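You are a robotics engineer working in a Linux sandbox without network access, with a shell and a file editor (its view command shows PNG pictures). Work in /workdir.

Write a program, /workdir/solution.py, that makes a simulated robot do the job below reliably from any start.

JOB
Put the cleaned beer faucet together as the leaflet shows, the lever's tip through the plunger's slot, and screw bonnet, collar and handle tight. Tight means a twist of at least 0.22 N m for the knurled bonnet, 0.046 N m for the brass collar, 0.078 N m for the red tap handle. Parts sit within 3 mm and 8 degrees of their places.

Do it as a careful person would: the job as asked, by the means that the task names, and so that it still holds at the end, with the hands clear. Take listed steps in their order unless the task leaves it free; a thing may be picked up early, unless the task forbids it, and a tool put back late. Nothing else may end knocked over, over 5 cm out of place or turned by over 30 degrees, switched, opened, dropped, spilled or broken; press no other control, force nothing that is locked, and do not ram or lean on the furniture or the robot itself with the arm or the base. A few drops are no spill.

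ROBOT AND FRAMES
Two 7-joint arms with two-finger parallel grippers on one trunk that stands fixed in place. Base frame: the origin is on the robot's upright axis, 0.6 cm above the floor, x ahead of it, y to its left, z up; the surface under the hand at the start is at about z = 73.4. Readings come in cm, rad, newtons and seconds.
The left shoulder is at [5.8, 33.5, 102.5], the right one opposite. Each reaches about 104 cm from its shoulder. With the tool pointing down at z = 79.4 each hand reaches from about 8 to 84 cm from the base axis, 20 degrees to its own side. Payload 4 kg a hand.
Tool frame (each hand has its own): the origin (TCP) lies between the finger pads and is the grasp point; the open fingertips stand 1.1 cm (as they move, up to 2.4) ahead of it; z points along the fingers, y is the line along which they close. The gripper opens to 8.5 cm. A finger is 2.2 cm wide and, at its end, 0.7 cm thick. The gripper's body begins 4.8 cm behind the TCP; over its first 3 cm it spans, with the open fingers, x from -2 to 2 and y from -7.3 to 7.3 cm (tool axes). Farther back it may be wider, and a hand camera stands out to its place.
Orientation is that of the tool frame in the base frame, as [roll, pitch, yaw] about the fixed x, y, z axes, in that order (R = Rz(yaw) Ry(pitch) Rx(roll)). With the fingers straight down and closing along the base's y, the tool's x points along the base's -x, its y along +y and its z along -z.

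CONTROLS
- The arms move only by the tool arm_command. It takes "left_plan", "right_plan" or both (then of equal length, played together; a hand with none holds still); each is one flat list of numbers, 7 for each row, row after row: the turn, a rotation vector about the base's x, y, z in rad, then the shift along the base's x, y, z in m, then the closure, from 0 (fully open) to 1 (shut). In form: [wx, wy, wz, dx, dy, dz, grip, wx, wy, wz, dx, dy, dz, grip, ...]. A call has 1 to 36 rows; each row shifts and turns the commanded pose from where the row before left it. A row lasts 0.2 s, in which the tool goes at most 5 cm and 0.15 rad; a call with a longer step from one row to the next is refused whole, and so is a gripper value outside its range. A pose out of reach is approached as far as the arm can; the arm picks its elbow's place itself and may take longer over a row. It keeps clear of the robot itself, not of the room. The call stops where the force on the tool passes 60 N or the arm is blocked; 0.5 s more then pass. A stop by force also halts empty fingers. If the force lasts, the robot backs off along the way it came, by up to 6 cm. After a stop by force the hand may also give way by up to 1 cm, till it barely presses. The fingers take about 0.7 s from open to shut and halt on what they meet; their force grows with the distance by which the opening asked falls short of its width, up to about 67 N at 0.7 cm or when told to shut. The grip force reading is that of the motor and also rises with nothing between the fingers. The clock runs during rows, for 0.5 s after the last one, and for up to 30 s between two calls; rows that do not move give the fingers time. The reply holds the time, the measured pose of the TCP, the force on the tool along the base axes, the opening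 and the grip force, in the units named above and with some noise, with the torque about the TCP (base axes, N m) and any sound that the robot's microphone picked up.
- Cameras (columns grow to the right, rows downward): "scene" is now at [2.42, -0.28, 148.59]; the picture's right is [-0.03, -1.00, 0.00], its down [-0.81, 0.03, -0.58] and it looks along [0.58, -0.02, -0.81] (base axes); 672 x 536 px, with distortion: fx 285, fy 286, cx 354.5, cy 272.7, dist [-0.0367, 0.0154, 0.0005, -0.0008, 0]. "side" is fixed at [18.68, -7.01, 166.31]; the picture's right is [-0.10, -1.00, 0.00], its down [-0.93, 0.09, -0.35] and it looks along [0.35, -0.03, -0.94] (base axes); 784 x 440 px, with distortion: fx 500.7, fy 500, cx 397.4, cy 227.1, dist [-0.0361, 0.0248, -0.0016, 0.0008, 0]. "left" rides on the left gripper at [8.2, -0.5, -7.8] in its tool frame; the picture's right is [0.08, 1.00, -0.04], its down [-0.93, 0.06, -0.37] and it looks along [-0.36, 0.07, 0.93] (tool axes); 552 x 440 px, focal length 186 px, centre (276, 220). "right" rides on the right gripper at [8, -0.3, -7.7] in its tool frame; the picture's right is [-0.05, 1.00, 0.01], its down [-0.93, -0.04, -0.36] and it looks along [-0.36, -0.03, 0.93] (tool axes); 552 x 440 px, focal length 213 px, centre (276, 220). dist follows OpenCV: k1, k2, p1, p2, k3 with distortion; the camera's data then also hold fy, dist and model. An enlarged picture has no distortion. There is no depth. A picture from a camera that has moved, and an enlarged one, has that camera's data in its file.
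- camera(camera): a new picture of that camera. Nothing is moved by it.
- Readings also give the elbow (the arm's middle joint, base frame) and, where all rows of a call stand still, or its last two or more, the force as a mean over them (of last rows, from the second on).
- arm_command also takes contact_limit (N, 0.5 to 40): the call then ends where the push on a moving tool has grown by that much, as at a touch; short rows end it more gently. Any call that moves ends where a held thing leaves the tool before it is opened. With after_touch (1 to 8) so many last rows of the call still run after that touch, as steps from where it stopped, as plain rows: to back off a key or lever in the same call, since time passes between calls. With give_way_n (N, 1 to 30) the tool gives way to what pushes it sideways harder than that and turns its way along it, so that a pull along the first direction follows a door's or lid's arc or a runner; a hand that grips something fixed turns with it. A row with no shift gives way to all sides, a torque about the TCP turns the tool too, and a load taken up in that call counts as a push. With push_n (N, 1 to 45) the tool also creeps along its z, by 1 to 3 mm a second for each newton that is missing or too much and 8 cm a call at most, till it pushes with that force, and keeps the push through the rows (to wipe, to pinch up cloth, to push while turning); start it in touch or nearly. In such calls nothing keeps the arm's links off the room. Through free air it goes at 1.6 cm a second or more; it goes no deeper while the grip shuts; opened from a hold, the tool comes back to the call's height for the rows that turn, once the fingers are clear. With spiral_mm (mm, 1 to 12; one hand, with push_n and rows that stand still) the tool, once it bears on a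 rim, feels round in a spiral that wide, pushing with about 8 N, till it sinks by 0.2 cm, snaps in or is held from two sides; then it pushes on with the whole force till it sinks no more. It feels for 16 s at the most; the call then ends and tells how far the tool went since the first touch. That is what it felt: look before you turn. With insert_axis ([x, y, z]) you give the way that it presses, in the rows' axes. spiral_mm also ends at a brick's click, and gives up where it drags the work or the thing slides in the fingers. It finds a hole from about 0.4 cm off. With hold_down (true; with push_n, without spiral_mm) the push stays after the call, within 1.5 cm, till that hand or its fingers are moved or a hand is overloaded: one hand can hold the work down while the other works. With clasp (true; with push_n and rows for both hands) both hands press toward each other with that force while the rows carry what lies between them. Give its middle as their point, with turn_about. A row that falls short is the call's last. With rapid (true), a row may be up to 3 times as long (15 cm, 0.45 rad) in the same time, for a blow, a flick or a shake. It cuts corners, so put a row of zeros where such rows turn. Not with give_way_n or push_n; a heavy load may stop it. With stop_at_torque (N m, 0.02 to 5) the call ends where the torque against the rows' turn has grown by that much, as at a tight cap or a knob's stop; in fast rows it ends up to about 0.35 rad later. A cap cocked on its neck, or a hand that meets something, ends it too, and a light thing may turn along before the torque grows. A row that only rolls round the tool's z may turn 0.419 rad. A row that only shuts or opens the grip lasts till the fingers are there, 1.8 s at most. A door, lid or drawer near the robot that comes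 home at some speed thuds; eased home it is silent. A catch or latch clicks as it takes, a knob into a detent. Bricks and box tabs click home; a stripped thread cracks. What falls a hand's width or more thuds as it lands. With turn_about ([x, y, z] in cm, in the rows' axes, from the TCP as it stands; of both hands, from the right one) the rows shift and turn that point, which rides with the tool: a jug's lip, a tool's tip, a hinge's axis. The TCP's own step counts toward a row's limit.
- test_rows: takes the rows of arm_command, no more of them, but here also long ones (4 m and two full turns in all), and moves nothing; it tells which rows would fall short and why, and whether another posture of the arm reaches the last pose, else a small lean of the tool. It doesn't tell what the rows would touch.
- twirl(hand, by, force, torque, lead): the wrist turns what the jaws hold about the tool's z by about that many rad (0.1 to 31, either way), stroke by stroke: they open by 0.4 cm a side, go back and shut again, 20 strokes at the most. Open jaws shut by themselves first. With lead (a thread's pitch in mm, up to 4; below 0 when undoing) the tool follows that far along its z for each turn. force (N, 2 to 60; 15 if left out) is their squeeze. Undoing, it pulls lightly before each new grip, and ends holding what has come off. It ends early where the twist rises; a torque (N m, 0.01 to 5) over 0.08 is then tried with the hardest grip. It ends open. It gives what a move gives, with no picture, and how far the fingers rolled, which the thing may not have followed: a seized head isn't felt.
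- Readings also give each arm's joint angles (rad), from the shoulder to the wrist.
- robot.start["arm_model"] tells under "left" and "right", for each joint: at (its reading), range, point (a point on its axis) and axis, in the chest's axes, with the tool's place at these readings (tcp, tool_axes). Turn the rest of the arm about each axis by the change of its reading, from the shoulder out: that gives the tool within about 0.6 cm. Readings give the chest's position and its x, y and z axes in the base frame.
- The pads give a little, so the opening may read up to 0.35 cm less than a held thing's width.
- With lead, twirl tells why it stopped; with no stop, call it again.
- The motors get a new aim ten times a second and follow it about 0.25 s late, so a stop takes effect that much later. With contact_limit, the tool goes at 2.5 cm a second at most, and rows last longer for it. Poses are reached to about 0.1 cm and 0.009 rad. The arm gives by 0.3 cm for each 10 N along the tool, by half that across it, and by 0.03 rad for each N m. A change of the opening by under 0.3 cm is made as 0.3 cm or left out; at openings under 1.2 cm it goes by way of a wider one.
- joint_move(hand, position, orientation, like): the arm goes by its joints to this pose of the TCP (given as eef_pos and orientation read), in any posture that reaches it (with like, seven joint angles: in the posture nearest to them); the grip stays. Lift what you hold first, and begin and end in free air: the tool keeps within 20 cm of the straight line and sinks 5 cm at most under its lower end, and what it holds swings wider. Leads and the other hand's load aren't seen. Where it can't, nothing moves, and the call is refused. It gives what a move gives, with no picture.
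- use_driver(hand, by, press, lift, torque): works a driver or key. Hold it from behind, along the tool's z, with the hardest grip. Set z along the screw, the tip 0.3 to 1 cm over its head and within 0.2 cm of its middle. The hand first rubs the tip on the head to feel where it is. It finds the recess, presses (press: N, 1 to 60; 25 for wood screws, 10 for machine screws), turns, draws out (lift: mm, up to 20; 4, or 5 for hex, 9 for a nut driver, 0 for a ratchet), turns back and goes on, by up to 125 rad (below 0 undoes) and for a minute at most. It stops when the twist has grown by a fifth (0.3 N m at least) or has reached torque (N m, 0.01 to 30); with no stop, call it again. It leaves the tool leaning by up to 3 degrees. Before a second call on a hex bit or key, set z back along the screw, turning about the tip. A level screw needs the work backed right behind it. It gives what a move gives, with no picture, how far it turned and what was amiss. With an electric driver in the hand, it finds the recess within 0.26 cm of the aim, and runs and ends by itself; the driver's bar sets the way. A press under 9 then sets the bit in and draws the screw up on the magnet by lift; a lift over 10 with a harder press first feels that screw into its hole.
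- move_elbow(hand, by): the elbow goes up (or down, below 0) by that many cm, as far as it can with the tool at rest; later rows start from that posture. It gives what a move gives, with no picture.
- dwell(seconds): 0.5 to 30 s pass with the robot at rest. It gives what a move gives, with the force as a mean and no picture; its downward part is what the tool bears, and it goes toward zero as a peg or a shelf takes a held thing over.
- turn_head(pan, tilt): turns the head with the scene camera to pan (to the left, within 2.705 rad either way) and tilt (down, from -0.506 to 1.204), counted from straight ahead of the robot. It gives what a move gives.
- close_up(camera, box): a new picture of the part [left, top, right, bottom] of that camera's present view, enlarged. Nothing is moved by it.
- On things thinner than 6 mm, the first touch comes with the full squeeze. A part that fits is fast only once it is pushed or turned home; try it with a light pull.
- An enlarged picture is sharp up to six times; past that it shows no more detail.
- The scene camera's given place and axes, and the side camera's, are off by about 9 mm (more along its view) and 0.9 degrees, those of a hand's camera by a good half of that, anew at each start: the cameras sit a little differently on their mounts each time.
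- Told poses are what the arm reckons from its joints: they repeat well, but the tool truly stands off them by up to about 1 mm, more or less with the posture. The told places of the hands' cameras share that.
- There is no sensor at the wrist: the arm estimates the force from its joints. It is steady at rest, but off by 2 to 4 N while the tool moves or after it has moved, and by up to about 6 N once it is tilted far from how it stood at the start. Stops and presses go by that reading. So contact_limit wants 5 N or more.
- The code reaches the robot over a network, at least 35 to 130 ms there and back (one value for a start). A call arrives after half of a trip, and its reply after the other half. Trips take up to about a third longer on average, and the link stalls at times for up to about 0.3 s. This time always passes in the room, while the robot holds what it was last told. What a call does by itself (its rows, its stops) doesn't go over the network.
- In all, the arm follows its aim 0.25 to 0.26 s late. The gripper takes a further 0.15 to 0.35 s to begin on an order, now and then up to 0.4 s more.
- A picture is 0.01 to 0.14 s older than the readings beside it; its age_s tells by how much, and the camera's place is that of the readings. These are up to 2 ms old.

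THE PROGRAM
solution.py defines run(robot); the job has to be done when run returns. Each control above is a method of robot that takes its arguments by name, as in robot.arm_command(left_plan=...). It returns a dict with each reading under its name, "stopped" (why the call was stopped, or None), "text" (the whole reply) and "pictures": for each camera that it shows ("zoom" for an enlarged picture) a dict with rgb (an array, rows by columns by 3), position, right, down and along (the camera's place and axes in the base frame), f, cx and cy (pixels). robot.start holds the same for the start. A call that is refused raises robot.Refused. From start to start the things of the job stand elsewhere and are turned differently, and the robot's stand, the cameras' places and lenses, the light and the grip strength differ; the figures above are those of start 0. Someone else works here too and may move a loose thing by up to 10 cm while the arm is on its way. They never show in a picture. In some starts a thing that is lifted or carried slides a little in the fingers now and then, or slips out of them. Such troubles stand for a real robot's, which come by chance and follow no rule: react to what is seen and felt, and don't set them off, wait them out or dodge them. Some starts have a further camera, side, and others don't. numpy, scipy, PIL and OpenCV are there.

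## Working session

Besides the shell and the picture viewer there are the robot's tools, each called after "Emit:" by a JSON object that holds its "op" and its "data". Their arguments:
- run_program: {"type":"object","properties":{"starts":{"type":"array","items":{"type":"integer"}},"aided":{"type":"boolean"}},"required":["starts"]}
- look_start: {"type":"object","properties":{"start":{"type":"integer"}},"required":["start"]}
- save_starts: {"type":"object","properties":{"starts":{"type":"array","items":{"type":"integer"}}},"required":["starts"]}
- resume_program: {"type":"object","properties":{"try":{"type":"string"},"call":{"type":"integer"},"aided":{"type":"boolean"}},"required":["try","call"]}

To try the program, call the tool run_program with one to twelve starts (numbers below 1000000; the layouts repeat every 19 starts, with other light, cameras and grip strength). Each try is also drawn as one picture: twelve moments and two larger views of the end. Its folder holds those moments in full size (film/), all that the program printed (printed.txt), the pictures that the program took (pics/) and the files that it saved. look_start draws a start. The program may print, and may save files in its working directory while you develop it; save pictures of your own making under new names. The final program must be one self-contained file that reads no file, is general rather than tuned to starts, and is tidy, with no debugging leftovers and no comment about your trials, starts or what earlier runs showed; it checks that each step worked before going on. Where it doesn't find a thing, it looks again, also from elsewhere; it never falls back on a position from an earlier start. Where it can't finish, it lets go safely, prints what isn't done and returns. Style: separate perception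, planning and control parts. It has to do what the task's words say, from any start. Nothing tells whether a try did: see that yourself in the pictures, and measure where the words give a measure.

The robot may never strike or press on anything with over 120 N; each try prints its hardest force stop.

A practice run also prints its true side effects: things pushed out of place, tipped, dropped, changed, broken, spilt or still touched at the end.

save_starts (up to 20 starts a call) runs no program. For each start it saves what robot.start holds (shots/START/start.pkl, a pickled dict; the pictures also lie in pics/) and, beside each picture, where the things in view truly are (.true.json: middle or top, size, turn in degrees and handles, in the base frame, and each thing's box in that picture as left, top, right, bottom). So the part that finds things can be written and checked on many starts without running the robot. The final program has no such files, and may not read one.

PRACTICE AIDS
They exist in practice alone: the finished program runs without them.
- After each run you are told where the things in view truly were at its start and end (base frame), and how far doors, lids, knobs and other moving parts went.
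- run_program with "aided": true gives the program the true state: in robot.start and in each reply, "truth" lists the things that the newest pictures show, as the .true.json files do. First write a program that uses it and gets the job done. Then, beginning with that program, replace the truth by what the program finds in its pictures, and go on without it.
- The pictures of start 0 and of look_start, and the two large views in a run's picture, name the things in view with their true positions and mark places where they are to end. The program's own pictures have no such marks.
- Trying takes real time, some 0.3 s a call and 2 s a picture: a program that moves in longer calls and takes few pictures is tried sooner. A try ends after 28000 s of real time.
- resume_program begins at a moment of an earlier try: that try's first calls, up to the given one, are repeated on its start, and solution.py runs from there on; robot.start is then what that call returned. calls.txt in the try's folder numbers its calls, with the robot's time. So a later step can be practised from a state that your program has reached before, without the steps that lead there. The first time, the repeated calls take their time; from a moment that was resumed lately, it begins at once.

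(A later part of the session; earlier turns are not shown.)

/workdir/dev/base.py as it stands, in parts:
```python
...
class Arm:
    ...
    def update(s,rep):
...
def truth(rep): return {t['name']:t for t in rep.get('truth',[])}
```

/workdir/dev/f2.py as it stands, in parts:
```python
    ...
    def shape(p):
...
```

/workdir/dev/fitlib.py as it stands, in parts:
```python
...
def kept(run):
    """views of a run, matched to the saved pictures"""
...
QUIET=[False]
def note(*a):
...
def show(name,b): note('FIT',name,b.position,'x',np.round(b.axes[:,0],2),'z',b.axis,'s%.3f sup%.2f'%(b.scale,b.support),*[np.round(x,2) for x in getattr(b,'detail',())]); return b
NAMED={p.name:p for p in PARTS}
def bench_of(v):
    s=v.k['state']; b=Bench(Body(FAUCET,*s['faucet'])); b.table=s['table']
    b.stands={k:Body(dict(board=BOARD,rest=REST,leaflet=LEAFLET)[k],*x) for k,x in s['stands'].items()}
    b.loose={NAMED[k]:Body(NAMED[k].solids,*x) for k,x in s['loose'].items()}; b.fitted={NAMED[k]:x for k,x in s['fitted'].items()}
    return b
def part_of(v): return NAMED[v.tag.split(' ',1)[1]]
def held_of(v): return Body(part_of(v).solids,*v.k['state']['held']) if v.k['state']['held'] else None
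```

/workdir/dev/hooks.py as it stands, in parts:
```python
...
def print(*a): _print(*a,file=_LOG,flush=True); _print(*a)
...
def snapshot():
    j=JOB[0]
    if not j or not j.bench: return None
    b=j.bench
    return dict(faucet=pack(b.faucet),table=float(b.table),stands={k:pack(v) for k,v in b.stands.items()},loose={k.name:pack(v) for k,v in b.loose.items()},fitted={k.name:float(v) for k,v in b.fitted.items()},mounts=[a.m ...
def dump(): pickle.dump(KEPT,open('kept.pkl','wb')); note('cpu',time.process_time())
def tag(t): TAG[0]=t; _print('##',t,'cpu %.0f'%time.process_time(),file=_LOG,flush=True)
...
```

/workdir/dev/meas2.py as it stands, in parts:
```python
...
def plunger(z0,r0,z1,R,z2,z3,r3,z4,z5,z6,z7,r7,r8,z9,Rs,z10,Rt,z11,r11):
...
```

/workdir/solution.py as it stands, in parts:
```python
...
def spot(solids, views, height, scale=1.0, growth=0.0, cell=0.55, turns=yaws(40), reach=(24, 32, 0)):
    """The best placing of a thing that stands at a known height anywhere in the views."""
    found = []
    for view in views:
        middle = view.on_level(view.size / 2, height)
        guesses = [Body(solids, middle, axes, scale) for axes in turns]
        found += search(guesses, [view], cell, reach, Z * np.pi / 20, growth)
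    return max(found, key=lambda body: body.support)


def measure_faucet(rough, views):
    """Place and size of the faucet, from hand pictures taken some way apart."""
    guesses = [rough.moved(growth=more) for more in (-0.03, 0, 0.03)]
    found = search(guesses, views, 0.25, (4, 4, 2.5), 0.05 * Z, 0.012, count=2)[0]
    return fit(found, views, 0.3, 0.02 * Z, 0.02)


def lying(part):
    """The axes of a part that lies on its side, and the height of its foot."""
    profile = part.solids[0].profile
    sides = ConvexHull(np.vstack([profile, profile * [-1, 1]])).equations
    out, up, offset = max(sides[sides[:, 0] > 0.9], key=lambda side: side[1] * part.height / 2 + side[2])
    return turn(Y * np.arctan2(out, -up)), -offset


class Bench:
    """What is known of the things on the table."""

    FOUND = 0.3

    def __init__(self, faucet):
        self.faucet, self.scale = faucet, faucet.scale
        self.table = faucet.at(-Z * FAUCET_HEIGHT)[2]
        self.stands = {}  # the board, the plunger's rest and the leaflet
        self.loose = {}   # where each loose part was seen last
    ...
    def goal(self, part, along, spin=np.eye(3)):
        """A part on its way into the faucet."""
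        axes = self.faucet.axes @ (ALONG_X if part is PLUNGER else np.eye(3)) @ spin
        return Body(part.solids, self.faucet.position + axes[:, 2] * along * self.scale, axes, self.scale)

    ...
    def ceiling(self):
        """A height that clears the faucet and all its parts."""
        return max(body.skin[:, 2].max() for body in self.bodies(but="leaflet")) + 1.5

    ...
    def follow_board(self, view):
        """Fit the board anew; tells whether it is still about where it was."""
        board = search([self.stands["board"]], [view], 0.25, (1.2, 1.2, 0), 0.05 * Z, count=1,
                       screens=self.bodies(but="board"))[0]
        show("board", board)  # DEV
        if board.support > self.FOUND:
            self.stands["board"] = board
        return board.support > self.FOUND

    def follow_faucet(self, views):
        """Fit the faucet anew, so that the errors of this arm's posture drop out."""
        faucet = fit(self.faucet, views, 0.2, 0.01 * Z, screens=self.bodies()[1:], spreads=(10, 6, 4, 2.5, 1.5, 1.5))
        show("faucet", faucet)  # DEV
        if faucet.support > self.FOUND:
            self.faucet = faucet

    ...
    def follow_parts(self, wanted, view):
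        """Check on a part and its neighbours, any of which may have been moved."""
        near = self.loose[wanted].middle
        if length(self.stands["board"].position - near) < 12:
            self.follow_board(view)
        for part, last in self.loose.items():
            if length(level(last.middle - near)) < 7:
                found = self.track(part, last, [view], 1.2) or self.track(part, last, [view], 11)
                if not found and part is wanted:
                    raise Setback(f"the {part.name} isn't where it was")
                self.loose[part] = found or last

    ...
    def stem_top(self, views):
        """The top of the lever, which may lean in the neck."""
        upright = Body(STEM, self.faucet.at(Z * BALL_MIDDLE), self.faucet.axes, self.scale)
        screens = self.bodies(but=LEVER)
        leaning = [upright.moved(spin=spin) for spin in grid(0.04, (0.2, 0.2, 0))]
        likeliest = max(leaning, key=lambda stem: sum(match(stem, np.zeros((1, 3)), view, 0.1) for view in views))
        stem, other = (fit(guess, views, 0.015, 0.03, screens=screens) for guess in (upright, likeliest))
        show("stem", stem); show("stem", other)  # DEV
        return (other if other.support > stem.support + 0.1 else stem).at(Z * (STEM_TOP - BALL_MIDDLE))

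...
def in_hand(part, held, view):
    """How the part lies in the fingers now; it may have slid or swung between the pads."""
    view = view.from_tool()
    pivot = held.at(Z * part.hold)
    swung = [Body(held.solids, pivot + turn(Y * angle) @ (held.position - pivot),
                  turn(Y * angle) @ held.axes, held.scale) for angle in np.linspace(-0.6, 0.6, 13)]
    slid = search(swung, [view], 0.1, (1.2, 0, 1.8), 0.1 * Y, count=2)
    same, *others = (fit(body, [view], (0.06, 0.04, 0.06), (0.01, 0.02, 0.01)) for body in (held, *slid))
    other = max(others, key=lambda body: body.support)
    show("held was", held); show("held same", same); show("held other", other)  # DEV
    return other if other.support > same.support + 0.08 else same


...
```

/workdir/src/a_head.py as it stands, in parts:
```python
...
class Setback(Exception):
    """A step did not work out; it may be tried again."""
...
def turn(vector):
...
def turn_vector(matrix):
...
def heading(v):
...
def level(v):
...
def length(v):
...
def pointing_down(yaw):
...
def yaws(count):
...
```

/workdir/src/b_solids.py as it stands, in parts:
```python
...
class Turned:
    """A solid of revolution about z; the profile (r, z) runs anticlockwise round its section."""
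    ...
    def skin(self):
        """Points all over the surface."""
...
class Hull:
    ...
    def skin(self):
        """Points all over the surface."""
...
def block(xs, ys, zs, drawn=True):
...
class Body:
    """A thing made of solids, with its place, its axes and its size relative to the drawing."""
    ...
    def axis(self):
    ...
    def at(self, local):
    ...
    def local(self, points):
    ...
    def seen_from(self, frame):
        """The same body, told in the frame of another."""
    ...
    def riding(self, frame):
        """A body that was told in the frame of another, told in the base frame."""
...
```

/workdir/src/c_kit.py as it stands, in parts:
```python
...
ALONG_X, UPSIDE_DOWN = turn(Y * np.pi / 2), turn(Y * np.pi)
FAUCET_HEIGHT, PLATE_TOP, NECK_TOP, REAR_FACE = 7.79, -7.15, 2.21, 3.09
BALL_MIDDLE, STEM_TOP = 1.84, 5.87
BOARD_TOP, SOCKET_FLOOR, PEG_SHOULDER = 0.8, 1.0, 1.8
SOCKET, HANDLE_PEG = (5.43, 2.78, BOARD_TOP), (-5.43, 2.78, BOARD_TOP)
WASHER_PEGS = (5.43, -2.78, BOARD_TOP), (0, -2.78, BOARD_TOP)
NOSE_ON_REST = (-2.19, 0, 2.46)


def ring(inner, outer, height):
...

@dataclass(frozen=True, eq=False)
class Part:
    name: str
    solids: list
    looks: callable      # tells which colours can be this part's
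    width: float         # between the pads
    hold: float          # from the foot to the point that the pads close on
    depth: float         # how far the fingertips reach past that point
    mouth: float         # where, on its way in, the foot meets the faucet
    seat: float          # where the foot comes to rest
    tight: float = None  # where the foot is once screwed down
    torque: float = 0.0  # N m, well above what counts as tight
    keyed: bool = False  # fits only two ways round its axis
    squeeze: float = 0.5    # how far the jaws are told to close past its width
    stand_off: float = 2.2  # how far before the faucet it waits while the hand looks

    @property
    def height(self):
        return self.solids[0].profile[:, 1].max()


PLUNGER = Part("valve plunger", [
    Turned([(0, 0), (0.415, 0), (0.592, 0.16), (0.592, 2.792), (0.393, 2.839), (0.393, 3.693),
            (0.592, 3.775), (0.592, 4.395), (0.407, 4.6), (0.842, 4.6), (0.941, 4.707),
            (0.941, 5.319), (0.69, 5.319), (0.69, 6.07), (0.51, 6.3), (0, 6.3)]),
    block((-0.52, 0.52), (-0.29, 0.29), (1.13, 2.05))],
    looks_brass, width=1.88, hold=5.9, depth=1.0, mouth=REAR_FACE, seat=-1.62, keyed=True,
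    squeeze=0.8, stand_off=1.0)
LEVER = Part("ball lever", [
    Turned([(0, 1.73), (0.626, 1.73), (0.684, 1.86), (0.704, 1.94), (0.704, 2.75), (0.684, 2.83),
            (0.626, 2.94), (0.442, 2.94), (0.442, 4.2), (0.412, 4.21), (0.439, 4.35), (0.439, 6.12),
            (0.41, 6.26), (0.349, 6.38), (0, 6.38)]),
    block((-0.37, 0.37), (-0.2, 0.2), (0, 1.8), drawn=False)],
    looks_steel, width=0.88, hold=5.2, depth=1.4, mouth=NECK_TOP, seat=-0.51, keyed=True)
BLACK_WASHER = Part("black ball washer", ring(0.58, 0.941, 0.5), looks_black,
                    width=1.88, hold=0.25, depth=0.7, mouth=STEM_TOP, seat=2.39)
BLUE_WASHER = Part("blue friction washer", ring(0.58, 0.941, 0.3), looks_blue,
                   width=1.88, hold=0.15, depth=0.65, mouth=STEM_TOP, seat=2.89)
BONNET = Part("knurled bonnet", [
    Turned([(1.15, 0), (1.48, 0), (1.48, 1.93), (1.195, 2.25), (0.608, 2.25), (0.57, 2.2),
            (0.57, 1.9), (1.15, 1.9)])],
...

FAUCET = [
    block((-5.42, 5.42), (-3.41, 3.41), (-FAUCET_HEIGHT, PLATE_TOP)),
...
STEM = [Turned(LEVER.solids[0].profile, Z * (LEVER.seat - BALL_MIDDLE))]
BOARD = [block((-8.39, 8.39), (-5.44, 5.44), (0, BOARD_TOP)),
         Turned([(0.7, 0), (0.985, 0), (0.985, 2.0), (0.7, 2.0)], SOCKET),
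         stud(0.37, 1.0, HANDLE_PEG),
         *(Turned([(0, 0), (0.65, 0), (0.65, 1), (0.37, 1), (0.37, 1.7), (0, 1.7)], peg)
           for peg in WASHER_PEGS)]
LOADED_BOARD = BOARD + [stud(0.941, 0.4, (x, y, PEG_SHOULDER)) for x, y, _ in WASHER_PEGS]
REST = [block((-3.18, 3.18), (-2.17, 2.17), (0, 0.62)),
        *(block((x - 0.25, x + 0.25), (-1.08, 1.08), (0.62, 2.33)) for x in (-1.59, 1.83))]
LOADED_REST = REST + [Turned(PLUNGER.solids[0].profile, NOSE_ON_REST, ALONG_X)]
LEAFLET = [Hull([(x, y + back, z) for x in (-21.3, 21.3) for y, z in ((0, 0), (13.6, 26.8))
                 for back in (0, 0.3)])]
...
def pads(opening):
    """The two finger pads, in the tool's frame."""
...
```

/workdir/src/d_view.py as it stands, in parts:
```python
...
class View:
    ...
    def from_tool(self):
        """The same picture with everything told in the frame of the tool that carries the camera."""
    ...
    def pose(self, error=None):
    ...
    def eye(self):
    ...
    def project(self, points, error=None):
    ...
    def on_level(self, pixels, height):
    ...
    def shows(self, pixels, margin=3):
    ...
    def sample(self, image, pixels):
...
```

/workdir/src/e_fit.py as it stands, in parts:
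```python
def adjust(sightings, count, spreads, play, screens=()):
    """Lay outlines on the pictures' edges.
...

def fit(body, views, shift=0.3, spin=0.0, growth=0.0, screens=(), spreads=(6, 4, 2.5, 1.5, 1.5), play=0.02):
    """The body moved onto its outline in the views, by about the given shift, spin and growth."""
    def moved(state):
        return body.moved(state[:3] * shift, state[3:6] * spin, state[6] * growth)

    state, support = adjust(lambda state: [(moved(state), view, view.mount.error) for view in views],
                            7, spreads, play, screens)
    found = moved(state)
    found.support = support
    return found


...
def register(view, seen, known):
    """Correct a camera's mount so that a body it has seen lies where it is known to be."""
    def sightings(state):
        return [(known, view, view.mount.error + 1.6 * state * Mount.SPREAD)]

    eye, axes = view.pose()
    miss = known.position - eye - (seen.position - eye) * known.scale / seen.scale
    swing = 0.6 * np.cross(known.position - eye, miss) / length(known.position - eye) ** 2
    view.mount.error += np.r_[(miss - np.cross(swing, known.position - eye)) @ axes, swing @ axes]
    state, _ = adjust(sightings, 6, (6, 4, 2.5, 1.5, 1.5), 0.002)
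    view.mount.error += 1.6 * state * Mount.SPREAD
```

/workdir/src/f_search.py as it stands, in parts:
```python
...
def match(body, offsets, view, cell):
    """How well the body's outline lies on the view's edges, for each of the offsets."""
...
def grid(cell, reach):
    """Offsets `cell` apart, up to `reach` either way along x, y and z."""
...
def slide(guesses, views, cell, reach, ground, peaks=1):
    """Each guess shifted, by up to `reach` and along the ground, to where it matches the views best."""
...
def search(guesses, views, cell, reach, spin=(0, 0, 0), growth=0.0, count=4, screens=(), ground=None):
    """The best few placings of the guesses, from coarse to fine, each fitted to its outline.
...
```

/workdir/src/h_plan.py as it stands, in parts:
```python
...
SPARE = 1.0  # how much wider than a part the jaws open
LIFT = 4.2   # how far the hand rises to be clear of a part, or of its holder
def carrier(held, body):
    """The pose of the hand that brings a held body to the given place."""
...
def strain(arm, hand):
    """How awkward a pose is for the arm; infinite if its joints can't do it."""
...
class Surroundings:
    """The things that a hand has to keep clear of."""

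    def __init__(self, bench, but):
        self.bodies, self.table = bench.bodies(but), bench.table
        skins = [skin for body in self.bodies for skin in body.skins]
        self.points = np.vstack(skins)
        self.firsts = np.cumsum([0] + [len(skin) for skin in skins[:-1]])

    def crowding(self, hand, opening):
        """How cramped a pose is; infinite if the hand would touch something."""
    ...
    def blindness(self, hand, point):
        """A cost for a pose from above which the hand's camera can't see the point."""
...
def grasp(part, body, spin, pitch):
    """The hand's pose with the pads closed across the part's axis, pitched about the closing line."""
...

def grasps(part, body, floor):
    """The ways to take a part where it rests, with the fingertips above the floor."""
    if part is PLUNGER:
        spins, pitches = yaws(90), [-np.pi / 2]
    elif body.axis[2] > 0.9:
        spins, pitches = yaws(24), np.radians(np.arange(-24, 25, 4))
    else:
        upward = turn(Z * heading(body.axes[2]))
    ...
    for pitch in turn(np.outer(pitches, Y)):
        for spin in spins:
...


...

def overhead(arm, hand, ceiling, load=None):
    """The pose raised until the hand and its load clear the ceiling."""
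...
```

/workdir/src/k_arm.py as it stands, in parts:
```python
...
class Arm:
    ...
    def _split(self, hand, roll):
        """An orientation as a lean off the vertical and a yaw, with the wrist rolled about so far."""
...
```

View /workdir/tmp/m.png

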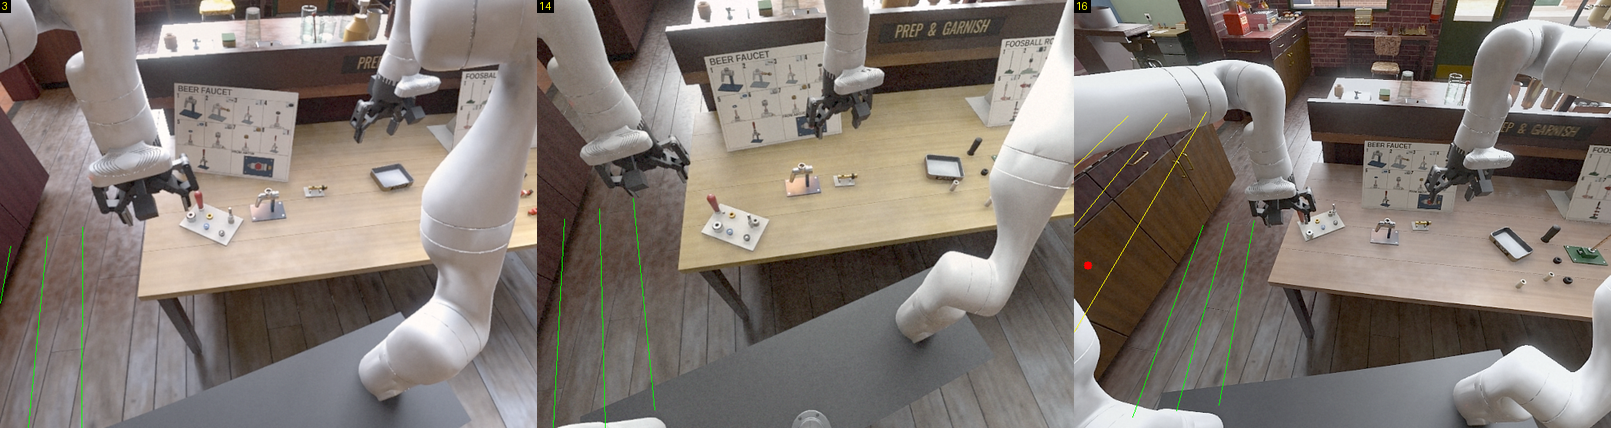

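```bash
cd /workdir && rm -rf src_old && cp -r src src_old && python3 - <<'E'
p='/workdir/src/c_kit.py'; s=open(p).read()
a=s.index('@dataclass(frozen=True, eq=False)'); b=s.index('FAUCET = [')
s=s[:a]+'''@dataclass(frozen=True, eq=False)
class Part:
    name: str
    solids: list
    looks: callable         # tells which colours can be this part's
    width: float            # between the pads
    hold: float             # from the foot to the point that the pads close on
    depth: float            # how far the fingertips reach past that point
    seat: float             # where, on its way into the faucet, the foot comes to rest
    mouth: float = STEM_TOP  # where the foot first meets the faucet
    leeway: float = 0.25    # how far short of its seat it may stay
    tight: float = None     # where the foot is once screwed down
    torque: float = 0.0     # N m, well above what counts as tight
    keyed: bool = False     # fits only two ways round its axis
    squeeze: float = 0.5    # how far the jaws are told to close past its width
    stand_off: float = 2.2  # how far before the faucet it waits while the hand looks
    stand: str = "board"    # where it is left to dry
    holders: tuple = ()     # the places for its foot on that stand

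    @property
    def height(self):
        return self.solids[0].profile[:, 1].max()

    @property
    def axes(self):
        """How it is turned against the faucet, and against its holder."""
        return ALONG_X if self is PLUNGER else np.eye(3)


PLUNGER = Part("valve plunger", [
    Turned([(0, 0), (0.415, 0), (0.592, 0.16), (0.592, 2.792), (0.393, 2.839), (0.393, 3.693),
            (0.592, 3.775), (0.592, 4.395), (0.407, 4.6), (0.842, 4.6), (0.941, 4.707),
            (0.941, 5.319), (0.69, 5.319), (0.69, 6.07), (0.51, 6.3), (0, 6.3)])],
    looks_brass, width=1.88, hold=5.9, depth=1.0, seat=-1.62, mouth=REAR_FACE, keyed=True,
    squeeze=0.8, stand_off=1.0, stand="rest", holders=(NOSE_ON_REST,))
LEVER = Part("ball lever", [
    Turned([(0, 1.73), (0.626, 1.73), (0.684, 1.86), (0.704, 1.94), (0.704, 2.75), (0.684, 2.83),
            (0.626, 2.94), (0.442, 2.94), (0.442, 4.2), (0.412, 4.21), (0.439, 4.35), (0.439, 6.12),
            (0.41, 6.26), (0.349, 6.38), (0, 6.38)]),
    block((-0.37, 0.37), (-0.2, 0.2), (0, 1.8), drawn=False)],
    looks_steel, width=0.88, hold=5.2, depth=1.4, seat=-0.51, mouth=NECK_TOP, keyed=True,
    holders=((*SOCKET[:2], SOCKET_FLOOR),))
ON_PEGS = tuple((x, y, PEG_SHOULDER) for x, y, _ in WASHER_PEGS)
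BLACK_WASHER = Part("black ball washer", ring(0.58, 0.941, 0.5), looks_black,
                    width=1.88, hold=0.25, depth=0.7, seat=2.39, leeway=0.4, holders=ON_PEGS)
BLUE_WASHER = Part("blue friction washer", ring(0.58, 0.941, 0.3), looks_blue,
                   width=1.88, hold=0.15, depth=0.65, seat=2.89, leeway=0.4, holders=ON_PEGS)
BONNET = Part("knurled bonnet", [
    Turned([(1.15, 0), (1.487, 0), (1.487, 1.91), (1.196, 2.245), (0.605, 2.245), (0.555, 2.175),
            (0.555, 1.9), (1.15, 1.9)])],
    looks_steel, width=2.96, hold=1.25, depth=0.9, seat=1.7, leeway=0.35, tight=1.35, torque=0.65)
COLLAR = Part("brass collar", [
    Turned([(0.552, 0), (0.944, 0), (0.944, 1), (0.552, 1), (0.485, 0.92), (0.485, 0.08)])],
    looks_brass, width=1.88, hold=0.6, depth=0.42, seat=4.48, leeway=0.35, tight=3.87, torque=0.18)
HANDLE = Part("red tap handle", [
    Turned([(0, 0), (0.882, 0), (0.882, 1.218), (0.823, 1.218), (1.237, 6.9), (1.217, 7.3),
            (1.12, 7.57), (0.96, 7.785), (0.74, 7.94), (0.45, 8.03), (0, 8.05)])],
    looks_red, width=2.46, hold=6.9, depth=1.9, seat=5.42, tight=4.87, torque=0.26)
PARTS = PLUNGER, LEVER, BLACK_WASHER, BLUE_WASHER, BONNET, COLLAR, HANDLE
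WASHERS = BLACK_WASHER, BLUE_WASHER

'''+s[b:]
s=s.replace("NOSE_ON_REST = (-2.19, 0, 2.46)\n","NOSE_ON_REST = (-2.19, 0, 2.46)\nSHANK_RADIUS, SLOT_WIDTH, SLOT_START, SLOT_END = 0.592, 0.58, 1.13, 2.05\n")
open(p,'w').write(s)
E
cat > src/g_bench.py <<'E'
# ======================================================================================
# Perception: the things on the table
# ======================================================================================

def best_of(bodies):
    return max(filter(None, bodies), key=lambda body: body.support, default=None)


def spot(solids, views, height, scale=1.0, growth=0.0, cell=0.55, turns=yaws(40), reach=(24, 32, 0)):
    """The best placing of a thing that stands at a known height anywhere in the views."""
    found = []
    for view in views:
        middle = view.on_level(view.size / 2, height)
        guesses = [Body(solids, middle, axes, scale) for axes in turns]
        found += search(guesses, [view], cell, reach, Z * np.pi / 20, growth)
    return best_of(found)


def measure_faucet(rough, views):
    """Place and size of the faucet, from hand pictures taken some way apart."""
    guesses = [rough.moved(growth=more) for more in (-0.03, 0, 0.03)]
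    found = search(guesses, views, 0.25, (4, 4, 2.5), 0.05 * Z, 0.012, count=2)[0]
    return fit(found, views, 0.3, 0.02 * Z, 0.02)


def changes(earlier, later, height):
    """The places at which two sets of the same views differ, the plainest first."""
    found, places = [], []
    for before, after in zip(earlier, later):
        difference = after.tone - before.tone * np.median(after.tone / before.tone, axis=(0, 1))
        difference = cv2.GaussianBlur(difference, (0, 0), 1.5) - cv2.GaussianBlur(difference, (0, 0), 12)
        energy = cv2.GaussianBlur((difference ** 2).sum(axis=2), (0, 0), 5)
        peaks = (energy == ndimage.maximum_filter(energy, 21)) & (energy > 6 * np.median(energy))
        found += zip(energy[peaks], after.on_level(np.argwhere(peaks)[:, ::-1], height))
    for _, place in sorted(found, key=lambda change: -change[0]):
        if all(length(place - other) > 4 for other in places):
            places.append(place)
    return places


def lying(part):
    """The axes of a part that lies on its side, and the height of its foot."""
    profile = part.solids[0].profile
    sides = ConvexHull(np.vstack([profile, profile * [-1, 1]])).equations
    out, up, offset = max(sides[sides[:, 0] > 0.9], key=lambda side: side[1] * part.height / 2 + side[2])
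    return turn(Y * np.arctan2(out, -up)), -offset


def postures(part):
    """The ways in which a part can rest on flat ground: for each, its turns and the foot's height."""
    axes, height = lying(part)
    if part is not PLUNGER:
        yield [np.eye(3)], 0
    if part not in WASHERS:
        yield [spin @ axes for spin in yaws(24)], height
    if part is BONNET:
        yield [UPSIDE_DOWN], part.height


class Bench:
    """What is known of the things on the table."""

    FOUND, SURE = 0.33, 0.55  # shares of an outline that have to lie on edges

    def __init__(self, faucet):
        self.faucet, self.scale = faucet, faucet.scale
        self.table = faucet.at(-Z * FAUCET_HEIGHT)[2]
        self.stands = {}     # the board, the plunger's rest and the leaflet
        self.parts = {}      # where each part was last, unless it is in a hand
        self.fitted = set()  # the parts that were seen in their seats

    def goal(self, part, along, spin=np.eye(3)):
        """A part on its way into the faucet."""
        axes = self.faucet.axes @ part.axes @ spin
        return Body(part.solids, self.faucet.position + axes[:, 2] * along * self.scale, axes, self.scale)

    def along(self, part, body):
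        return self.goal(part, 0).local(body.position)[2]

    def engages(self, part, body):
        """Whether the part, placed so, is in the faucet or on its stem."""
        foot = self.goal(part, 0).local(body.position)
        return length(foot[:2]) < 0.7 and part.seat - 1.2 < foot[2] < part.mouth - 0.1

    def bodies(self, but=None):
        return [self.faucet, *(body for key, body in {**self.stands, **self.parts}.items() if key != but)]

    def ceiling(self):
        """A height that clears the faucet and all its parts."""
        return max(body.skin[:, 2].max() for body in self.bodies(but="leaflet")) + 1.5

    def ground(self, points):
        """The height of the table, or of the plate that lies on it, at each of the points."""
        heights = np.full(np.shape(points)[:-1], self.table)
        for stand in filter(None, (self.faucet, self.stands.get("rest"), self.stands.get("board"))):
            corner = stand.solids[0].corners.max(axis=0)
            heights = np.where((abs(stand.local(points)) < corner)[..., :2].all(axis=-1),
                               stand.at(corner)[2], heights)
        return heights

    # ---- stands

    def find_stands(self, views, wide_view):
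        board = spot(LOADED_BOARD, views, self.table, self.scale, cell=0.7)
        rest = best_of(spot(solids, views, self.table, self.scale, cell=0.4) for solids in (LOADED_REST, REST))
        facing = [axes for axes in yaws(40) if axes[0, 1] > 0.7]
        leaflet = spot(LEAFLET, [wide_view], self.table, 1.0, 0.04, 1.6, facing, (36, 48, 0))
        for name, solids, body in (("board", BOARD, board), ("rest", REST, rest), ("leaflet", LEAFLET, leaflet)):
            show(name, body)  # DEV
            if body.support > self.FOUND:
                self.stands[name] = Body(solids, body.position, body.axes, body.scale)

    def follow_board(self, view):
        """Fit the board anew; tells whether it is still about where it was."""
        board = search([self.stands["board"]], [view], 0.25, (1.2, 1.2, 0), 0.05 * Z, count=1,
                       screens=self.bodies(but="board"))[0]
        show("board", board)  # DEV
        if board.support > self.FOUND:
            self.stands["board"] = board
        return board.support > self.FOUND

    def follow_faucet(self, views):
        """Fit the faucet anew, so that the errors of this arm's posture drop out."""
        faucet = fit(self.faucet, views, 0.2, 0.01 * Z, screens=self.bodies()[1:], spreads=WIDE)
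        show("faucet", faucet)  # DEV
        if faucet.support > self.FOUND:
            for part in self.fitted:
                self.parts[part] = self.parts[part].seen_from(self.faucet).riding(faucet)
            self.faucet = faucet

    # ---- loose parts

    def _likeliest(self, part, candidates, views):
        """The candidate that best has both the part's outline and its colour, if any does."""
        others = self.bodies(but=part)
        for body in candidates:
            colours = np.vstack([view.colours(body, others) for view in views])
            likeness = np.mean(part.looks(*colours.T)) if len(colours) else 0
            body.detail = body.support, likeness, np.median(colours, axis=0) if len(colours) else 0  # DEV
            body.support *= min(1, likeness / 0.5)
        for body in sorted(candidates, key=lambda body: -body.support)[:2]: show(part.name, body)  # DEV
        return best_of(body for body in candidates if body.support > self.FOUND)

    def _around(self, part, guess, view, reach):
        upright = abs(guess.axis[2]) > 0.9
        return search([guess], [view], 0.16, (reach, reach, 0), Z * (0 if upright else 0.25), count=3,
                      screens=self.bodies(but=part))

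    def track(self, part, view, reach):
        """The part, if it is within `reach` of where it was and rests in much the same way."""
        found = self._around(part, self.parts[part], view, reach)
        propped = fit(found[0], [view], 0.3, 0.1 * (X + Y), screens=self.bodies(but=part), spreads=WIDE)
        propped.support -= 0.08
        return self._likeliest(part, [*found, propped], [view])

    def find(self, part, view, near, reach):
        """The part, if it rests in any way within `reach` of the given point."""
        found, stand = [], self.stands.get(part.stand)
        for holder in part.holders if stand else ():
            for spin in yaws(2 if part is PLUNGER else 1):
                guess = Body(part.solids, stand.at(spin @ holder), stand.axes @ spin @ part.axes, self.scale)
                if view.shows(view.project(guess.middle)):
                    found += self._around(part, guess, view, 0.4)
        for body in found:
            body.support *= 1.2
        for turns, height in postures(part):
            foot = level(near) + Z * (self.ground(near) + height * self.scale)
            guesses = [Body(part.solids, foot - level(axes @ part.solids[0].middle) * self.scale, axes, self.scale)
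                       for axes in turns]
            found += search(guesses, [view], 0.2, (reach, reach, 0), Z * (len(turns) > 1) * np.pi / 12,
                            count=6, screens=self.bodies(but=part), ground=self.ground)
        return self._likeliest(part, found, [view])

    def follow_parts(self, wanted, view):
        """Check on a part and its neighbours, any of which may have been moved."""
        near, board = self.parts[wanted].middle, self.stands.get("board")
        if board and length(level(board.position - near)) < 9 and not self.follow_board(view):
            raise Setback("the board isn't where it was")
        for part, last in self.parts.items():
            if part not in self.fitted and length(level(last.middle - near)) < 7:
                found = self.track(part, view, 1.2)
                if not found or found.support < self.SURE:
                    found = best_of([found, self.find(part, view, last.middle, 11)])
                if not found and part is wanted:
                    raise Setback(f"the {part.name} isn't where it was")
                self.parts[part] = found or last

    # ---- parts on the faucet

    def stem_top(self, views):
        """The top of the lever, which may lean in the neck."""
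        upright = Body(STEM, self.faucet.at(Z * BALL_MIDDLE), self.faucet.axes, self.scale)
        screens = self.bodies(but=LEVER)
        leaning = [upright.moved(spin=spin) for spin in grid(0.04, (0.2, 0.2, 0))]
        likeliest = max(leaning, key=lambda stem: sum(match(stem, np.zeros((1, 3)), view, 0.1) for view in views))
        stem, other = (fit(guess, views, 0.015, 0.03, screens=screens) for guess in (upright, likeliest))
        show("stem", stem); show("stem", other)  # DEV
        return (other if other.support > stem.support + 0.1 else stem).at(Z * (STEM_TOP - BALL_MIDDLE))

    def review(self, part, view):
        """Look for the part on the faucet; gives how far along its way in it sits, or None."""
        self.follow_faucet([view])
        last, screens = self.parts[part], self.bodies(but=part)
        spin = turn(Z * heading(last.seen_from(self.goal(part, 0)).axes[:, 0]))
        alongs = np.arange((part.tight or part.seat) - 0.2, part.mouth, 0.05)
        origin = self.goal(part, part.seat, spin)
        scores = match(origin, np.outer(alongs - part.seat, origin.axis) * self.scale, view, 0.08)
        peaks = np.argsort(np.where(scores == ndimage.maximum_filter(scores, 7), -scores, 1))[:3]
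        guesses = [self.goal(part, along, spin) for along in (*alongs[peaks], part.seat, part.tight or part.seat)]
        body = self._likeliest(part, [fit(guess, [view], 0.04, 0.02, screens=screens) for guess in guesses], [view])
        self.fitted.discard(part)
        if not body:
            return None
        self.parts[part], along = body, self.along(part, body)
        slot_upright = part is not PLUNGER or abs(body.axes[2, 1]) < 0.13
        if along < part.seat + part.leeway and slot_upright:
            self.fitted.add(part)
        return along


def in_hand(part, held, view):
    """How the part lies in the fingers now; it may have slid or swung between the pads."""
    view = view.from_tool()
    pivot = held.at(Z * part.hold)
    swung = [Body(held.solids, pivot + turn(Y * angle) @ (held.position - pivot),
                  turn(Y * angle) @ held.axes, held.scale) for angle in np.linspace(-0.6, 0.6, 13)]
    slid = search(swung, [view], 0.1, (1.2, 0, 1.8), 0.1 * Y, count=2)
    nudged = slide([held], [view], 0.04, (0.25, 0, 0.25), None)
    same, *others = (fit(body, [view], (0.06, 0.04, 0.06), (0.01, 0.02, 0.01), spreads=WIDE)
                     for body in (held, *nudged, *slid))
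    other = best_of(others)
    show("held was", held); show("held same", same); show("held other", other)  # DEV
    found = other if other.support > same.support + 0.06 else same
    return slot_turned(found, view) if part is PLUNGER else found


def slot_turned(plunger, view):
    """The plunger, rolled to where its slot breaks the even sheen along the shank."""
    def tones(start, end):
        points = [[(SHANK_RADIUS * np.cos(angle), SHANK_RADIUS * np.sin(angle), z) for angle in angles]
                  for z in np.linspace(start, end, 12)]
        return view.sample(view.tone, view.project(plunger.at(points)))

    angles = heading(plunger.local(view.eye)) + np.linspace(-1.25, 1.25, 72)
    within = tones(SLOT_START + 0.1, SLOT_END - 0.1)
    beside = tones(SLOT_START - 0.4, SLOT_START - 0.1), tones(SLOT_END + 0.1, SLOT_END + 0.4)
    oddness = np.minimum(*(np.linalg.norm(within - side.mean(axis=0), axis=2) for side in beside))
    oddness = np.log(oddness.mean(axis=0) + 4 * view.grain)
    rolls = np.radians(np.arange(-90, 90, 2))
    gaps = abs(SHANK_RADIUS * np.sin(angles - rolls[:, None])) < SLOT_WIDTH / 2
    likeness = np.corrcoef(oddness, gaps)[0, 1:]
    roll = rolls[likeness.argmax()]
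    note("roll", np.degrees(roll), likeness.max())  # DEV
    return plunger.moved(spin=plunger.axis * roll) if abs(roll) > 0.08 else plunger


E
python3 - <<'E'
p='/workdir/src/e_fit.py'; s=open(p).read()
s="NARROW = 6, 4, 2.5, 1.5, 1.5  # how many pixels off an edge may be, from round to round\nWIDE = 10, *NARROW\n\n\n"+s
s=s.replace("screens=(), spreads=(6, 4, 2.5, 1.5, 1.5), play","screens=(), spreads=NARROW, play").replace("adjust(sightings, 6, (6, 4, 2.5, 1.5, 1.5), 0.002)","adjust(sightings, 6, NARROW, 0.002)")
open(p,'w').write(s)
p='/workdir/dev/fitlib.py'; s=open(p).read()
s=s.replace("""    b.loose={NAMED[k]:Body(NAMED[k].solids,*x) for k,x in s['loose'].items()}; b.fitted={NAMED[k]:x for k,x in s['fitted'].items()}
""","""    b.parts={NAMED[k]:Body(NAMED[k].solids,*x) for k,x in s['loose'].items()}; b.fitted={NAMED[k] for k in s['fitted']}
    if isinstance(s['fitted'],dict): b.parts.update({NAMED[k]:b.goal(NAMED[k],x) for k,x in s['fitted'].items()})
""")
open(p,'w').write(s)
p='/workdir/dev/hooks.py'; s=open(p).read()
s=s.replace("for k,v in b.loose.items()},fitted={k.name:float(v) for k,v in b.fitted.items()}","for k,v in b.parts.items()},fitted=[k.name for k in b.fitted]")
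open(p,'w').write(s)
E
cd dev; cat > t5.py <<'E'
from fitlib import *
import time
QUIET[0]=True
Bench.FOUND=0.0
def err(b,part,v): return np.round(b.at(Z*part.height/2)-v.truth[part.name]['centre'],2)
for r in sys.argv[1:]:
    K=kept(r); print('==',r)
    for i,part in enumerate(PARTS):
        V=[v for v in K if v.tag.endswith(part.name)]
        if not V: continue
        pick=[v for v in V if v.tag.startswith('pick')]; ins=[v for v in V if v.tag.startswith('insert')]; ti=[v for v in V if v.tag.startswith('tight')]
        out=[]; t0=time.time()
        for v in pick:
            b=bench_of(v); f=b.track(part,v,1.2); out.append('T%.2f%s'%(f.support,err(f,part,v)))
            if part is PLUNGER: out.append('roll%.0f'%np.degrees(length(turn_vector(slot_turned(f,v).axes@f.axes.T))))
        v=pick[0]; b=bench_of(v); f=b.find(part,v,b.parts[part].middle,11); out.append('F%.2f%s'%(f.support,err(f,part,v)))
        v=ins[2]; h=in_hand(part,held_of(v),v); out.append('H%.2f%s'%(h.support,err(h.riding(v.hand),part,v)))
        # absent: the next part's pick view
        if 0<i<6:
            W=[v for v in K if v.tag=='pick '+PARTS[i+1].name]
            if W:
                b2=bench_of(W[0]); b2.parts[part]=b.parts[part]; b2.fitted.discard(part); f=b2.track(part,W[0],1.2); g=b2.find(part,W[0],b.parts[part].middle,11); out.append('absent T%.2f F%.2f'%(f.support if f else 0,g.support if g else 0))
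        if not ins[-1].k['state']['held']:
          for v in [ins[-1]]+ti:
            b=bench_of(v); a=b.review(part,v); out.append('R%.2f(%.2f)'%(a,b.parts[part].support))
        if i:
            v=[v for v in K if v.tag.endswith(PARTS[i-1].name)][-1]; b=bench_of(v); b.parts[part]=b.goal(part,part.seat); a=b.review(part,v); out.append('absent R%.2f(%.2f)'%(a or 0,b.parts[part].support))
        print(part.name[:12],*out,'%.0fs'%(time.time()-t0))
E
export OMP_NUM_THREADS=1; python3 t5.py 020_start11 020_start8 > /tmp/o1 & python3 t5.py 020_start13 > /tmp/o2; wait; cat /tmp/o1 /tmp/o2 | sed 's/  */ /g'
```

```text
== 020_start11
valve plunge T0.56[0.04 0.02 0.11] roll6 T0.68[0. 0.04 0.11] roll0 F0.68[0.04 0.02 0.11] H0.71[-0.01 0.06 0.03] R-1.63(0.51) 3s
ball lever T0.82[-0.07 -0.11 0.08] T0.71[-0.03 -0.14 0.15] F0.97[-0.08 -0.1 0.08] H0.55[-0.15 -0.18 0.02] absent T0.20 F0.46 R-0.51(0.77) absent R-0.71(0.25) 4s
black ball w T0.74[-0.06 0.03 0.07] T0.74[-0.02 -0. 0.07] F0.92[-0.06 0.03 0.07] H0.72[ 0.01 -0.01 0.04] absent T0.30 F0.52 R2.38(0.85) absent R2.39(0.33) 2s
blue frictio T0.92[-0.02 0.03 0.06] T0.90[-0.02 0.02 0.06] F1.10[-0.02 0.03 0.06] H0.66[-0.06 0.01 0.11] absent T0.00 F0.47 R2.88(0.86) absent R0.00(0.00) 2s
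knurled bonn T0.82[0.03 0.08 0.03] T0.76[-0.04 0.06 0.03] F0.82[0.03 0.08 0.03] H0.79[-0.02 0.04 0.07] absent T0.07 F0.58 R1.81(0.82) R1.81(0.80) R1.36(0.82) R1.36(0.82) R1.37(0.83) absent R1.15(0.19) 7s
brass collar T0.88[-0.02 -0.01 0.06] T0.94[-0.04 -0.14 0.06] F0.89[-0.02 -0.01 0.06] H0.86[-0.15 -0.06 0.01] absent T0.00 F0.00 R4.47(0.80) R4.57(0.60) R4.01(0.82) R3.86(0.79) R3.87(0.79) absent R4.77(0.08) 5s
red tap hand T0.74[ 0. -0.07 -0.04] T0.84[-0.04 -0.08 -0.09] F0.70[ 0.01 -0.08 0.06] H0.71[-0.12 -0.14 0.14] R5.42(0.77) R4.98(0.89) R4.87(0.88) R4.86(0.89) R4.78(0.85) absent R0.00(0.00) 4s
== 020_start8
valve plunge T0.58[-0.03 0.01 0.05] roll6 T0.66[-0.09 0. 0.05] roll0 F0.69[-0.03 0.01 0.05] H0.00[-0.09 -0.05 0.04] R-1.53(0.56) 2s
ball lever T0.80[ 0.06 0.15 -0.24] T0.76[ 0.05 0.01 -0.08] F0.79[ 0.06 0.16 -0.24] H0.56[-0.03 0.07 -0.15] absent R-0.61(0.20) 2s
== 020_start13
valve plunge T0.62[-0. -0.07 -0.02] roll8 T0.67[ 0.01 -0.09 -0.02] roll0 F0.74[-0. -0.07 -0.02] H0.64[-0.02 -0.12 -0.06] R-1.63(0.53) 3s
ball lever T0.86[ 0. 0.08 -0.01] T0.86[-0.01 0.09 -0.01] F1.04[ 0. 0.08 -0.01] H0.74[-0.06 0.14 -0.15] absent T0.32 F0.36 R-0.56(0.76) absent R-0.06(0.20) 4s
black ball w T0.75[-0. -0.03 -0.05] T0.76[ 0.04 -0.05 -0.05] F0.91[-0.01 -0.03 -0.05] H0.54[-0.03 -0.08 -0.09] absent T0.20 F0.84 R2.39(0.71) absent R2.19(0.32) 2s
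blue frictio T0.84[-0.01 -0.02 -0.06] T0.91[-0. 0.03 -0.06] F0.97[-0.02 -0.02 -0.06] H0.67[ 0.03 -0.04 -0.02] absent T0.00 F0.00 R2.84(0.86) absent R0.00(0.00) 2s
knurled bonn T0.77[-0.12 0.04 -0.09] T0.85[-0.09 0.06 -0.09] F0.78[-0.12 0.04 -0.09] H0.79[-0. 0.16 -0.07] absent T0.06 F0.33 R1.70(0.86) R1.65(0.82) R1.38(0.91) R1.30(0.80) R1.31(0.87) absent R1.15(0.18) 6s
brass collar T0.86[ 0.02 0.05 -0.04] T0.90[ 0.05 0.07 -0.04] F0.86[ 0.02 0.05 -0.04] H0.73[ 0.04 0.06 -0.03] absent T0.00 F0.28 R4.51(0.86) R4.46(0.85) R4.07(0.92) R3.88(0.88) R3.88(0.87) absent R4.72(0.13) 5s
red tap hand T0.65[-0.07 0.03 -0.04] T0.74[-0.08 0.04 -0.13] F0.62[-0.07 0.03 -0.04] H0.82[-0.04 0.1 0.01] R5.38(0.93) R5.42(0.94) R4.98(0.93) R4.88(0.91) R4.83(0.94) absent R0.00(0.00) 4s
```

```bash
cd /workdir && python3 - <<'E'
p='/workdir/src/g_bench.py'; s=open(p).read()
s=s.replace("FOUND, SURE = 0.33, 0.55","FOUND, SURE = 0.37, 0.55")
s=s.replace("""                            count=6, screens=self.bodies(but=part), ground=self.ground)
        return self._likeliest(part, found, [view])
""","""                            count=6, screens=self.bodies(but=part), ground=self.ground)
        taken = [body.middle for other, body in self.parts.items() if other is not part]
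        found = [body for body in found if all(length(body.middle - middle) > 1 for middle in taken)]
        return self._likeliest(part, found, view)
""")
s=s.replace("def _likeliest(self, part, candidates, views):","def _likeliest(self, part, candidates, view):")
s=s.replace("np.vstack([view.colours(body, others) for view in views])","view.colours(body, others)")
s=s.replace("[*found, propped], [view])","[*found, propped], view)").replace("for guess in guesses], [view])","for guess in guesses], view)")
open(p,'w').write(s)

p='/workdir/src/h_plan.py'; s=open(p).read()
a=s.index('def grasps(part'); b=s.index('def overhead(')
s=s[:a]+'''def fingertips(part, scale):
    return np.vstack([pad.corners for pad in pads(round(part.width * scale, 1))])


def grasps(part, body, floor):
    """The ways to take a part where it rests, with the fingertips above the floor."""
    if part is PLUNGER:
        spins, pitches = yaws(90), np.arange(-110, -69, 10)
    elif body.axis[2] > 0.9:
        spins, pitches = yaws(24), np.arange(-24, 25, 4)
    elif body.axis[2] < -0.9:
        spins, pitches = yaws(24), (-135, 135)
    else:
        spins, pitches = [turn(Z * heading(body.axes[2])) @ spin for spin in yaws(2)], np.arange(-90, 91, 5)
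    for pitch in turn(np.outer(np.radians(pitches), Y)):
        for spin in spins:
            hand = grasp(part, body, spin, pitch)
            if hand.axis[2] < -0.6:
                tips = hand.at(fingertips(part, body.scale))
                lowest = tips[tips[:, 2] < tips[:, 2].min() + 0.08]
                rise = max(floor + 0.12 - lowest[:, 2].min(), 0)
                yield hand.moved(Z * rise + level(body.at(Z * part.hold) - lowest.mean(axis=0)) * (rise > 0.15))


def release_point(part, held):
    """How far in a part is carried; one with fingertips beyond its foot slides the last bit."""
    return part.seat + max(0.08 - held.local(fingertips(part, held.scale))[:, 2].min(), 0)


def seats(part, held, bench):
    """The places on the faucet that a held part can be put in."""
    return [bench.goal(part, release_point(part, held), spin) for spin in yaws(2 if part.keyed else 24)]


def seats_askew(part, held, bench):
    """Places on the faucet from which a keyed part can be taken again with a better grip."""
    spins = [spin for spin in yaws(24) if part is LEVER or abs(spin[0, 0]) > 0.45]
    return [bench.goal(part, release_point(part, held), spin) for spin in spins]


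def standing_room(part, held, bench):
    """Places on the table where a part can stand."""
    stable = part not in (PLUNGER, LEVER)
    return [Body(part.solids, bench.free_spot, spin, bench.scale) for spin in yaws(24) if stable]


def lying_room(part, held, bench):
    """Places on the table where a part can lie so that a hand gets at either end."""
    axes, height = lying(part)
    across = [turn(Z * side * np.pi / 2) @ axes for side in (-1, 1) if part not in WASHERS]
    return [Body(part.solids, bench.free_spot + bench.scale * (Z * height - level(axes[:, 2]) * part.height / 2),
                 axes @ spin, bench.scale) for axes in across for spin in yaws(24)]


ON_FAUCET, ON_TABLE = (seats, seats_askew), (standing_room, lying_room)


def best_place(arm, part, held, places, surroundings, bound=np.inf):
    """The cost and the place at which a held part is most easily let go of, if under the bound."""
    options = []
    for place in places:
        hand = carrier(held, place)
        cost = strain(arm, hand)
        if cost < bound:
            back = place.axis * (part.mouth + part.stand_off - part.seat) * place.scale
            options.append((max(cost, strain(arm, pose(hand.position + back, hand.axes))), place, hand))
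    best = bound, None
    for cost, place, hand in sorted(options, key=lambda option: option[0]):
        if cost >= best[0]:
            break
        cost += surroundings.crowding(hand.moved(0.5 * place.axis), part.width * place.scale + SPARE) / 4
        if cost < best[0]:
            best = cost, place
    return best


def plan_placing(arm, part, held, bench, kinds):
    """The best place for a held part, of the first kind that the arm can get to; or None."""
    surroundings = Surroundings(bench, but=part)
    places = (best_place(arm, part, held, kind(part, held, bench), surroundings)[1] for kind in kinds)
    return next(filter(None, places), None)


def plan_pick(arms, part, bench, failed):
    """The arm and the grasp that best take a part to the faucet, or else to a handier place.

    Grasps from the same side as one of the failed ones count as worse.
    """
    body, surroundings = bench.parts[part], Surroundings(bench, but=part)
    options = [(max(strain(arm, hand), strain(arm, pose(hand.position + LIFT * Z, hand.axes)))
                + 0.4 * sum(hand.axes[:, 0] @ other.axes[:, 0] > 0.8 for other in failed), arm, hand)
               for hand in grasps(part, body, bench.ground(body.at(Z * part.hold))) for arm in arms]
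    for kind in (*ON_FAUCET, *ON_TABLE):
        best = np.inf, None, None
        for cost, arm, hand in sorted(options, key=lambda option: option[0]):
            if cost >= best[0]:
                break
            cost += surroundings.crowding(hand, part.width * bench.scale + SPARE)
            if cost < best[0]:
                cost += surroundings.blindness(hand, body.at(Z * part.hold))
                held = body.seen_from(hand)
                more, place = best_place(arm, part, held, kind(part, held, bench), surroundings, best[0] - cost)
                if place:
                    best = cost + more, arm, hand
        if best[1]:
            note("plan", part.name, kind.__name__, best[0], best[1].side, best[1]._split(best[2], 2.7))  # DEV
            return best[1:]
    raise Setback(f"there is no way to take the {part.name}")


def plan_twirl(arms, part, bench):
    """The arm, and its turn about the stem, with which a part is best screwed down."""
    def cost(option):
        arm, spin = option
        hand = grasp(part, bench.goal(part, part.seat + 1), spin, np.eye(3))
        return strain(arm, hand) + 0.005 * length(hand.position - arm.position)

    best = min(((arm, spin) for arm in arms for spin in yaws(24)), key=cost)
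    if cost(best) == np.inf:
        raise Setback(f"no hand reaches the {part.name} from above")
    return best


def plan_look(arms, point, bench):
    """The arm and the pose with which a hand hovers over a point; None if there is no room."""
    arm = min(arms, key=lambda arm: length(point - arm.shoulder))
    hand = overhead(arm, pose(point, pointing_down(1.6 * arm.sign)), bench.ceiling())
    if strain(arm, hand.moved(-Z)) + Surroundings(bench).crowding(hand, arm.opening) < np.inf:
        return arm, hand
    return None


'''+s[b:]
s=s.replace("def __init__(self, bench, but):","def __init__(self, bench, but=None):")
open(p,'w').write(s)
E
grep -n "def within_reach" -A9 src/h_plan.py
```

```text
20:def within_reach(arm, hand):
21-    """The pose, leaned outward as far as the arm needs to get there."""
22-    for _ in range(60):
23-        if length(wrist(arm, hand)) < REACH + 0.3:
24-            break
25-        hand = hand.moved(spin=0.015 * unit(np.cross(hand.axis, hand.position - arm.shoulder)))
26-    return hand
27-
28-
29-def strain(arm, hand):
```

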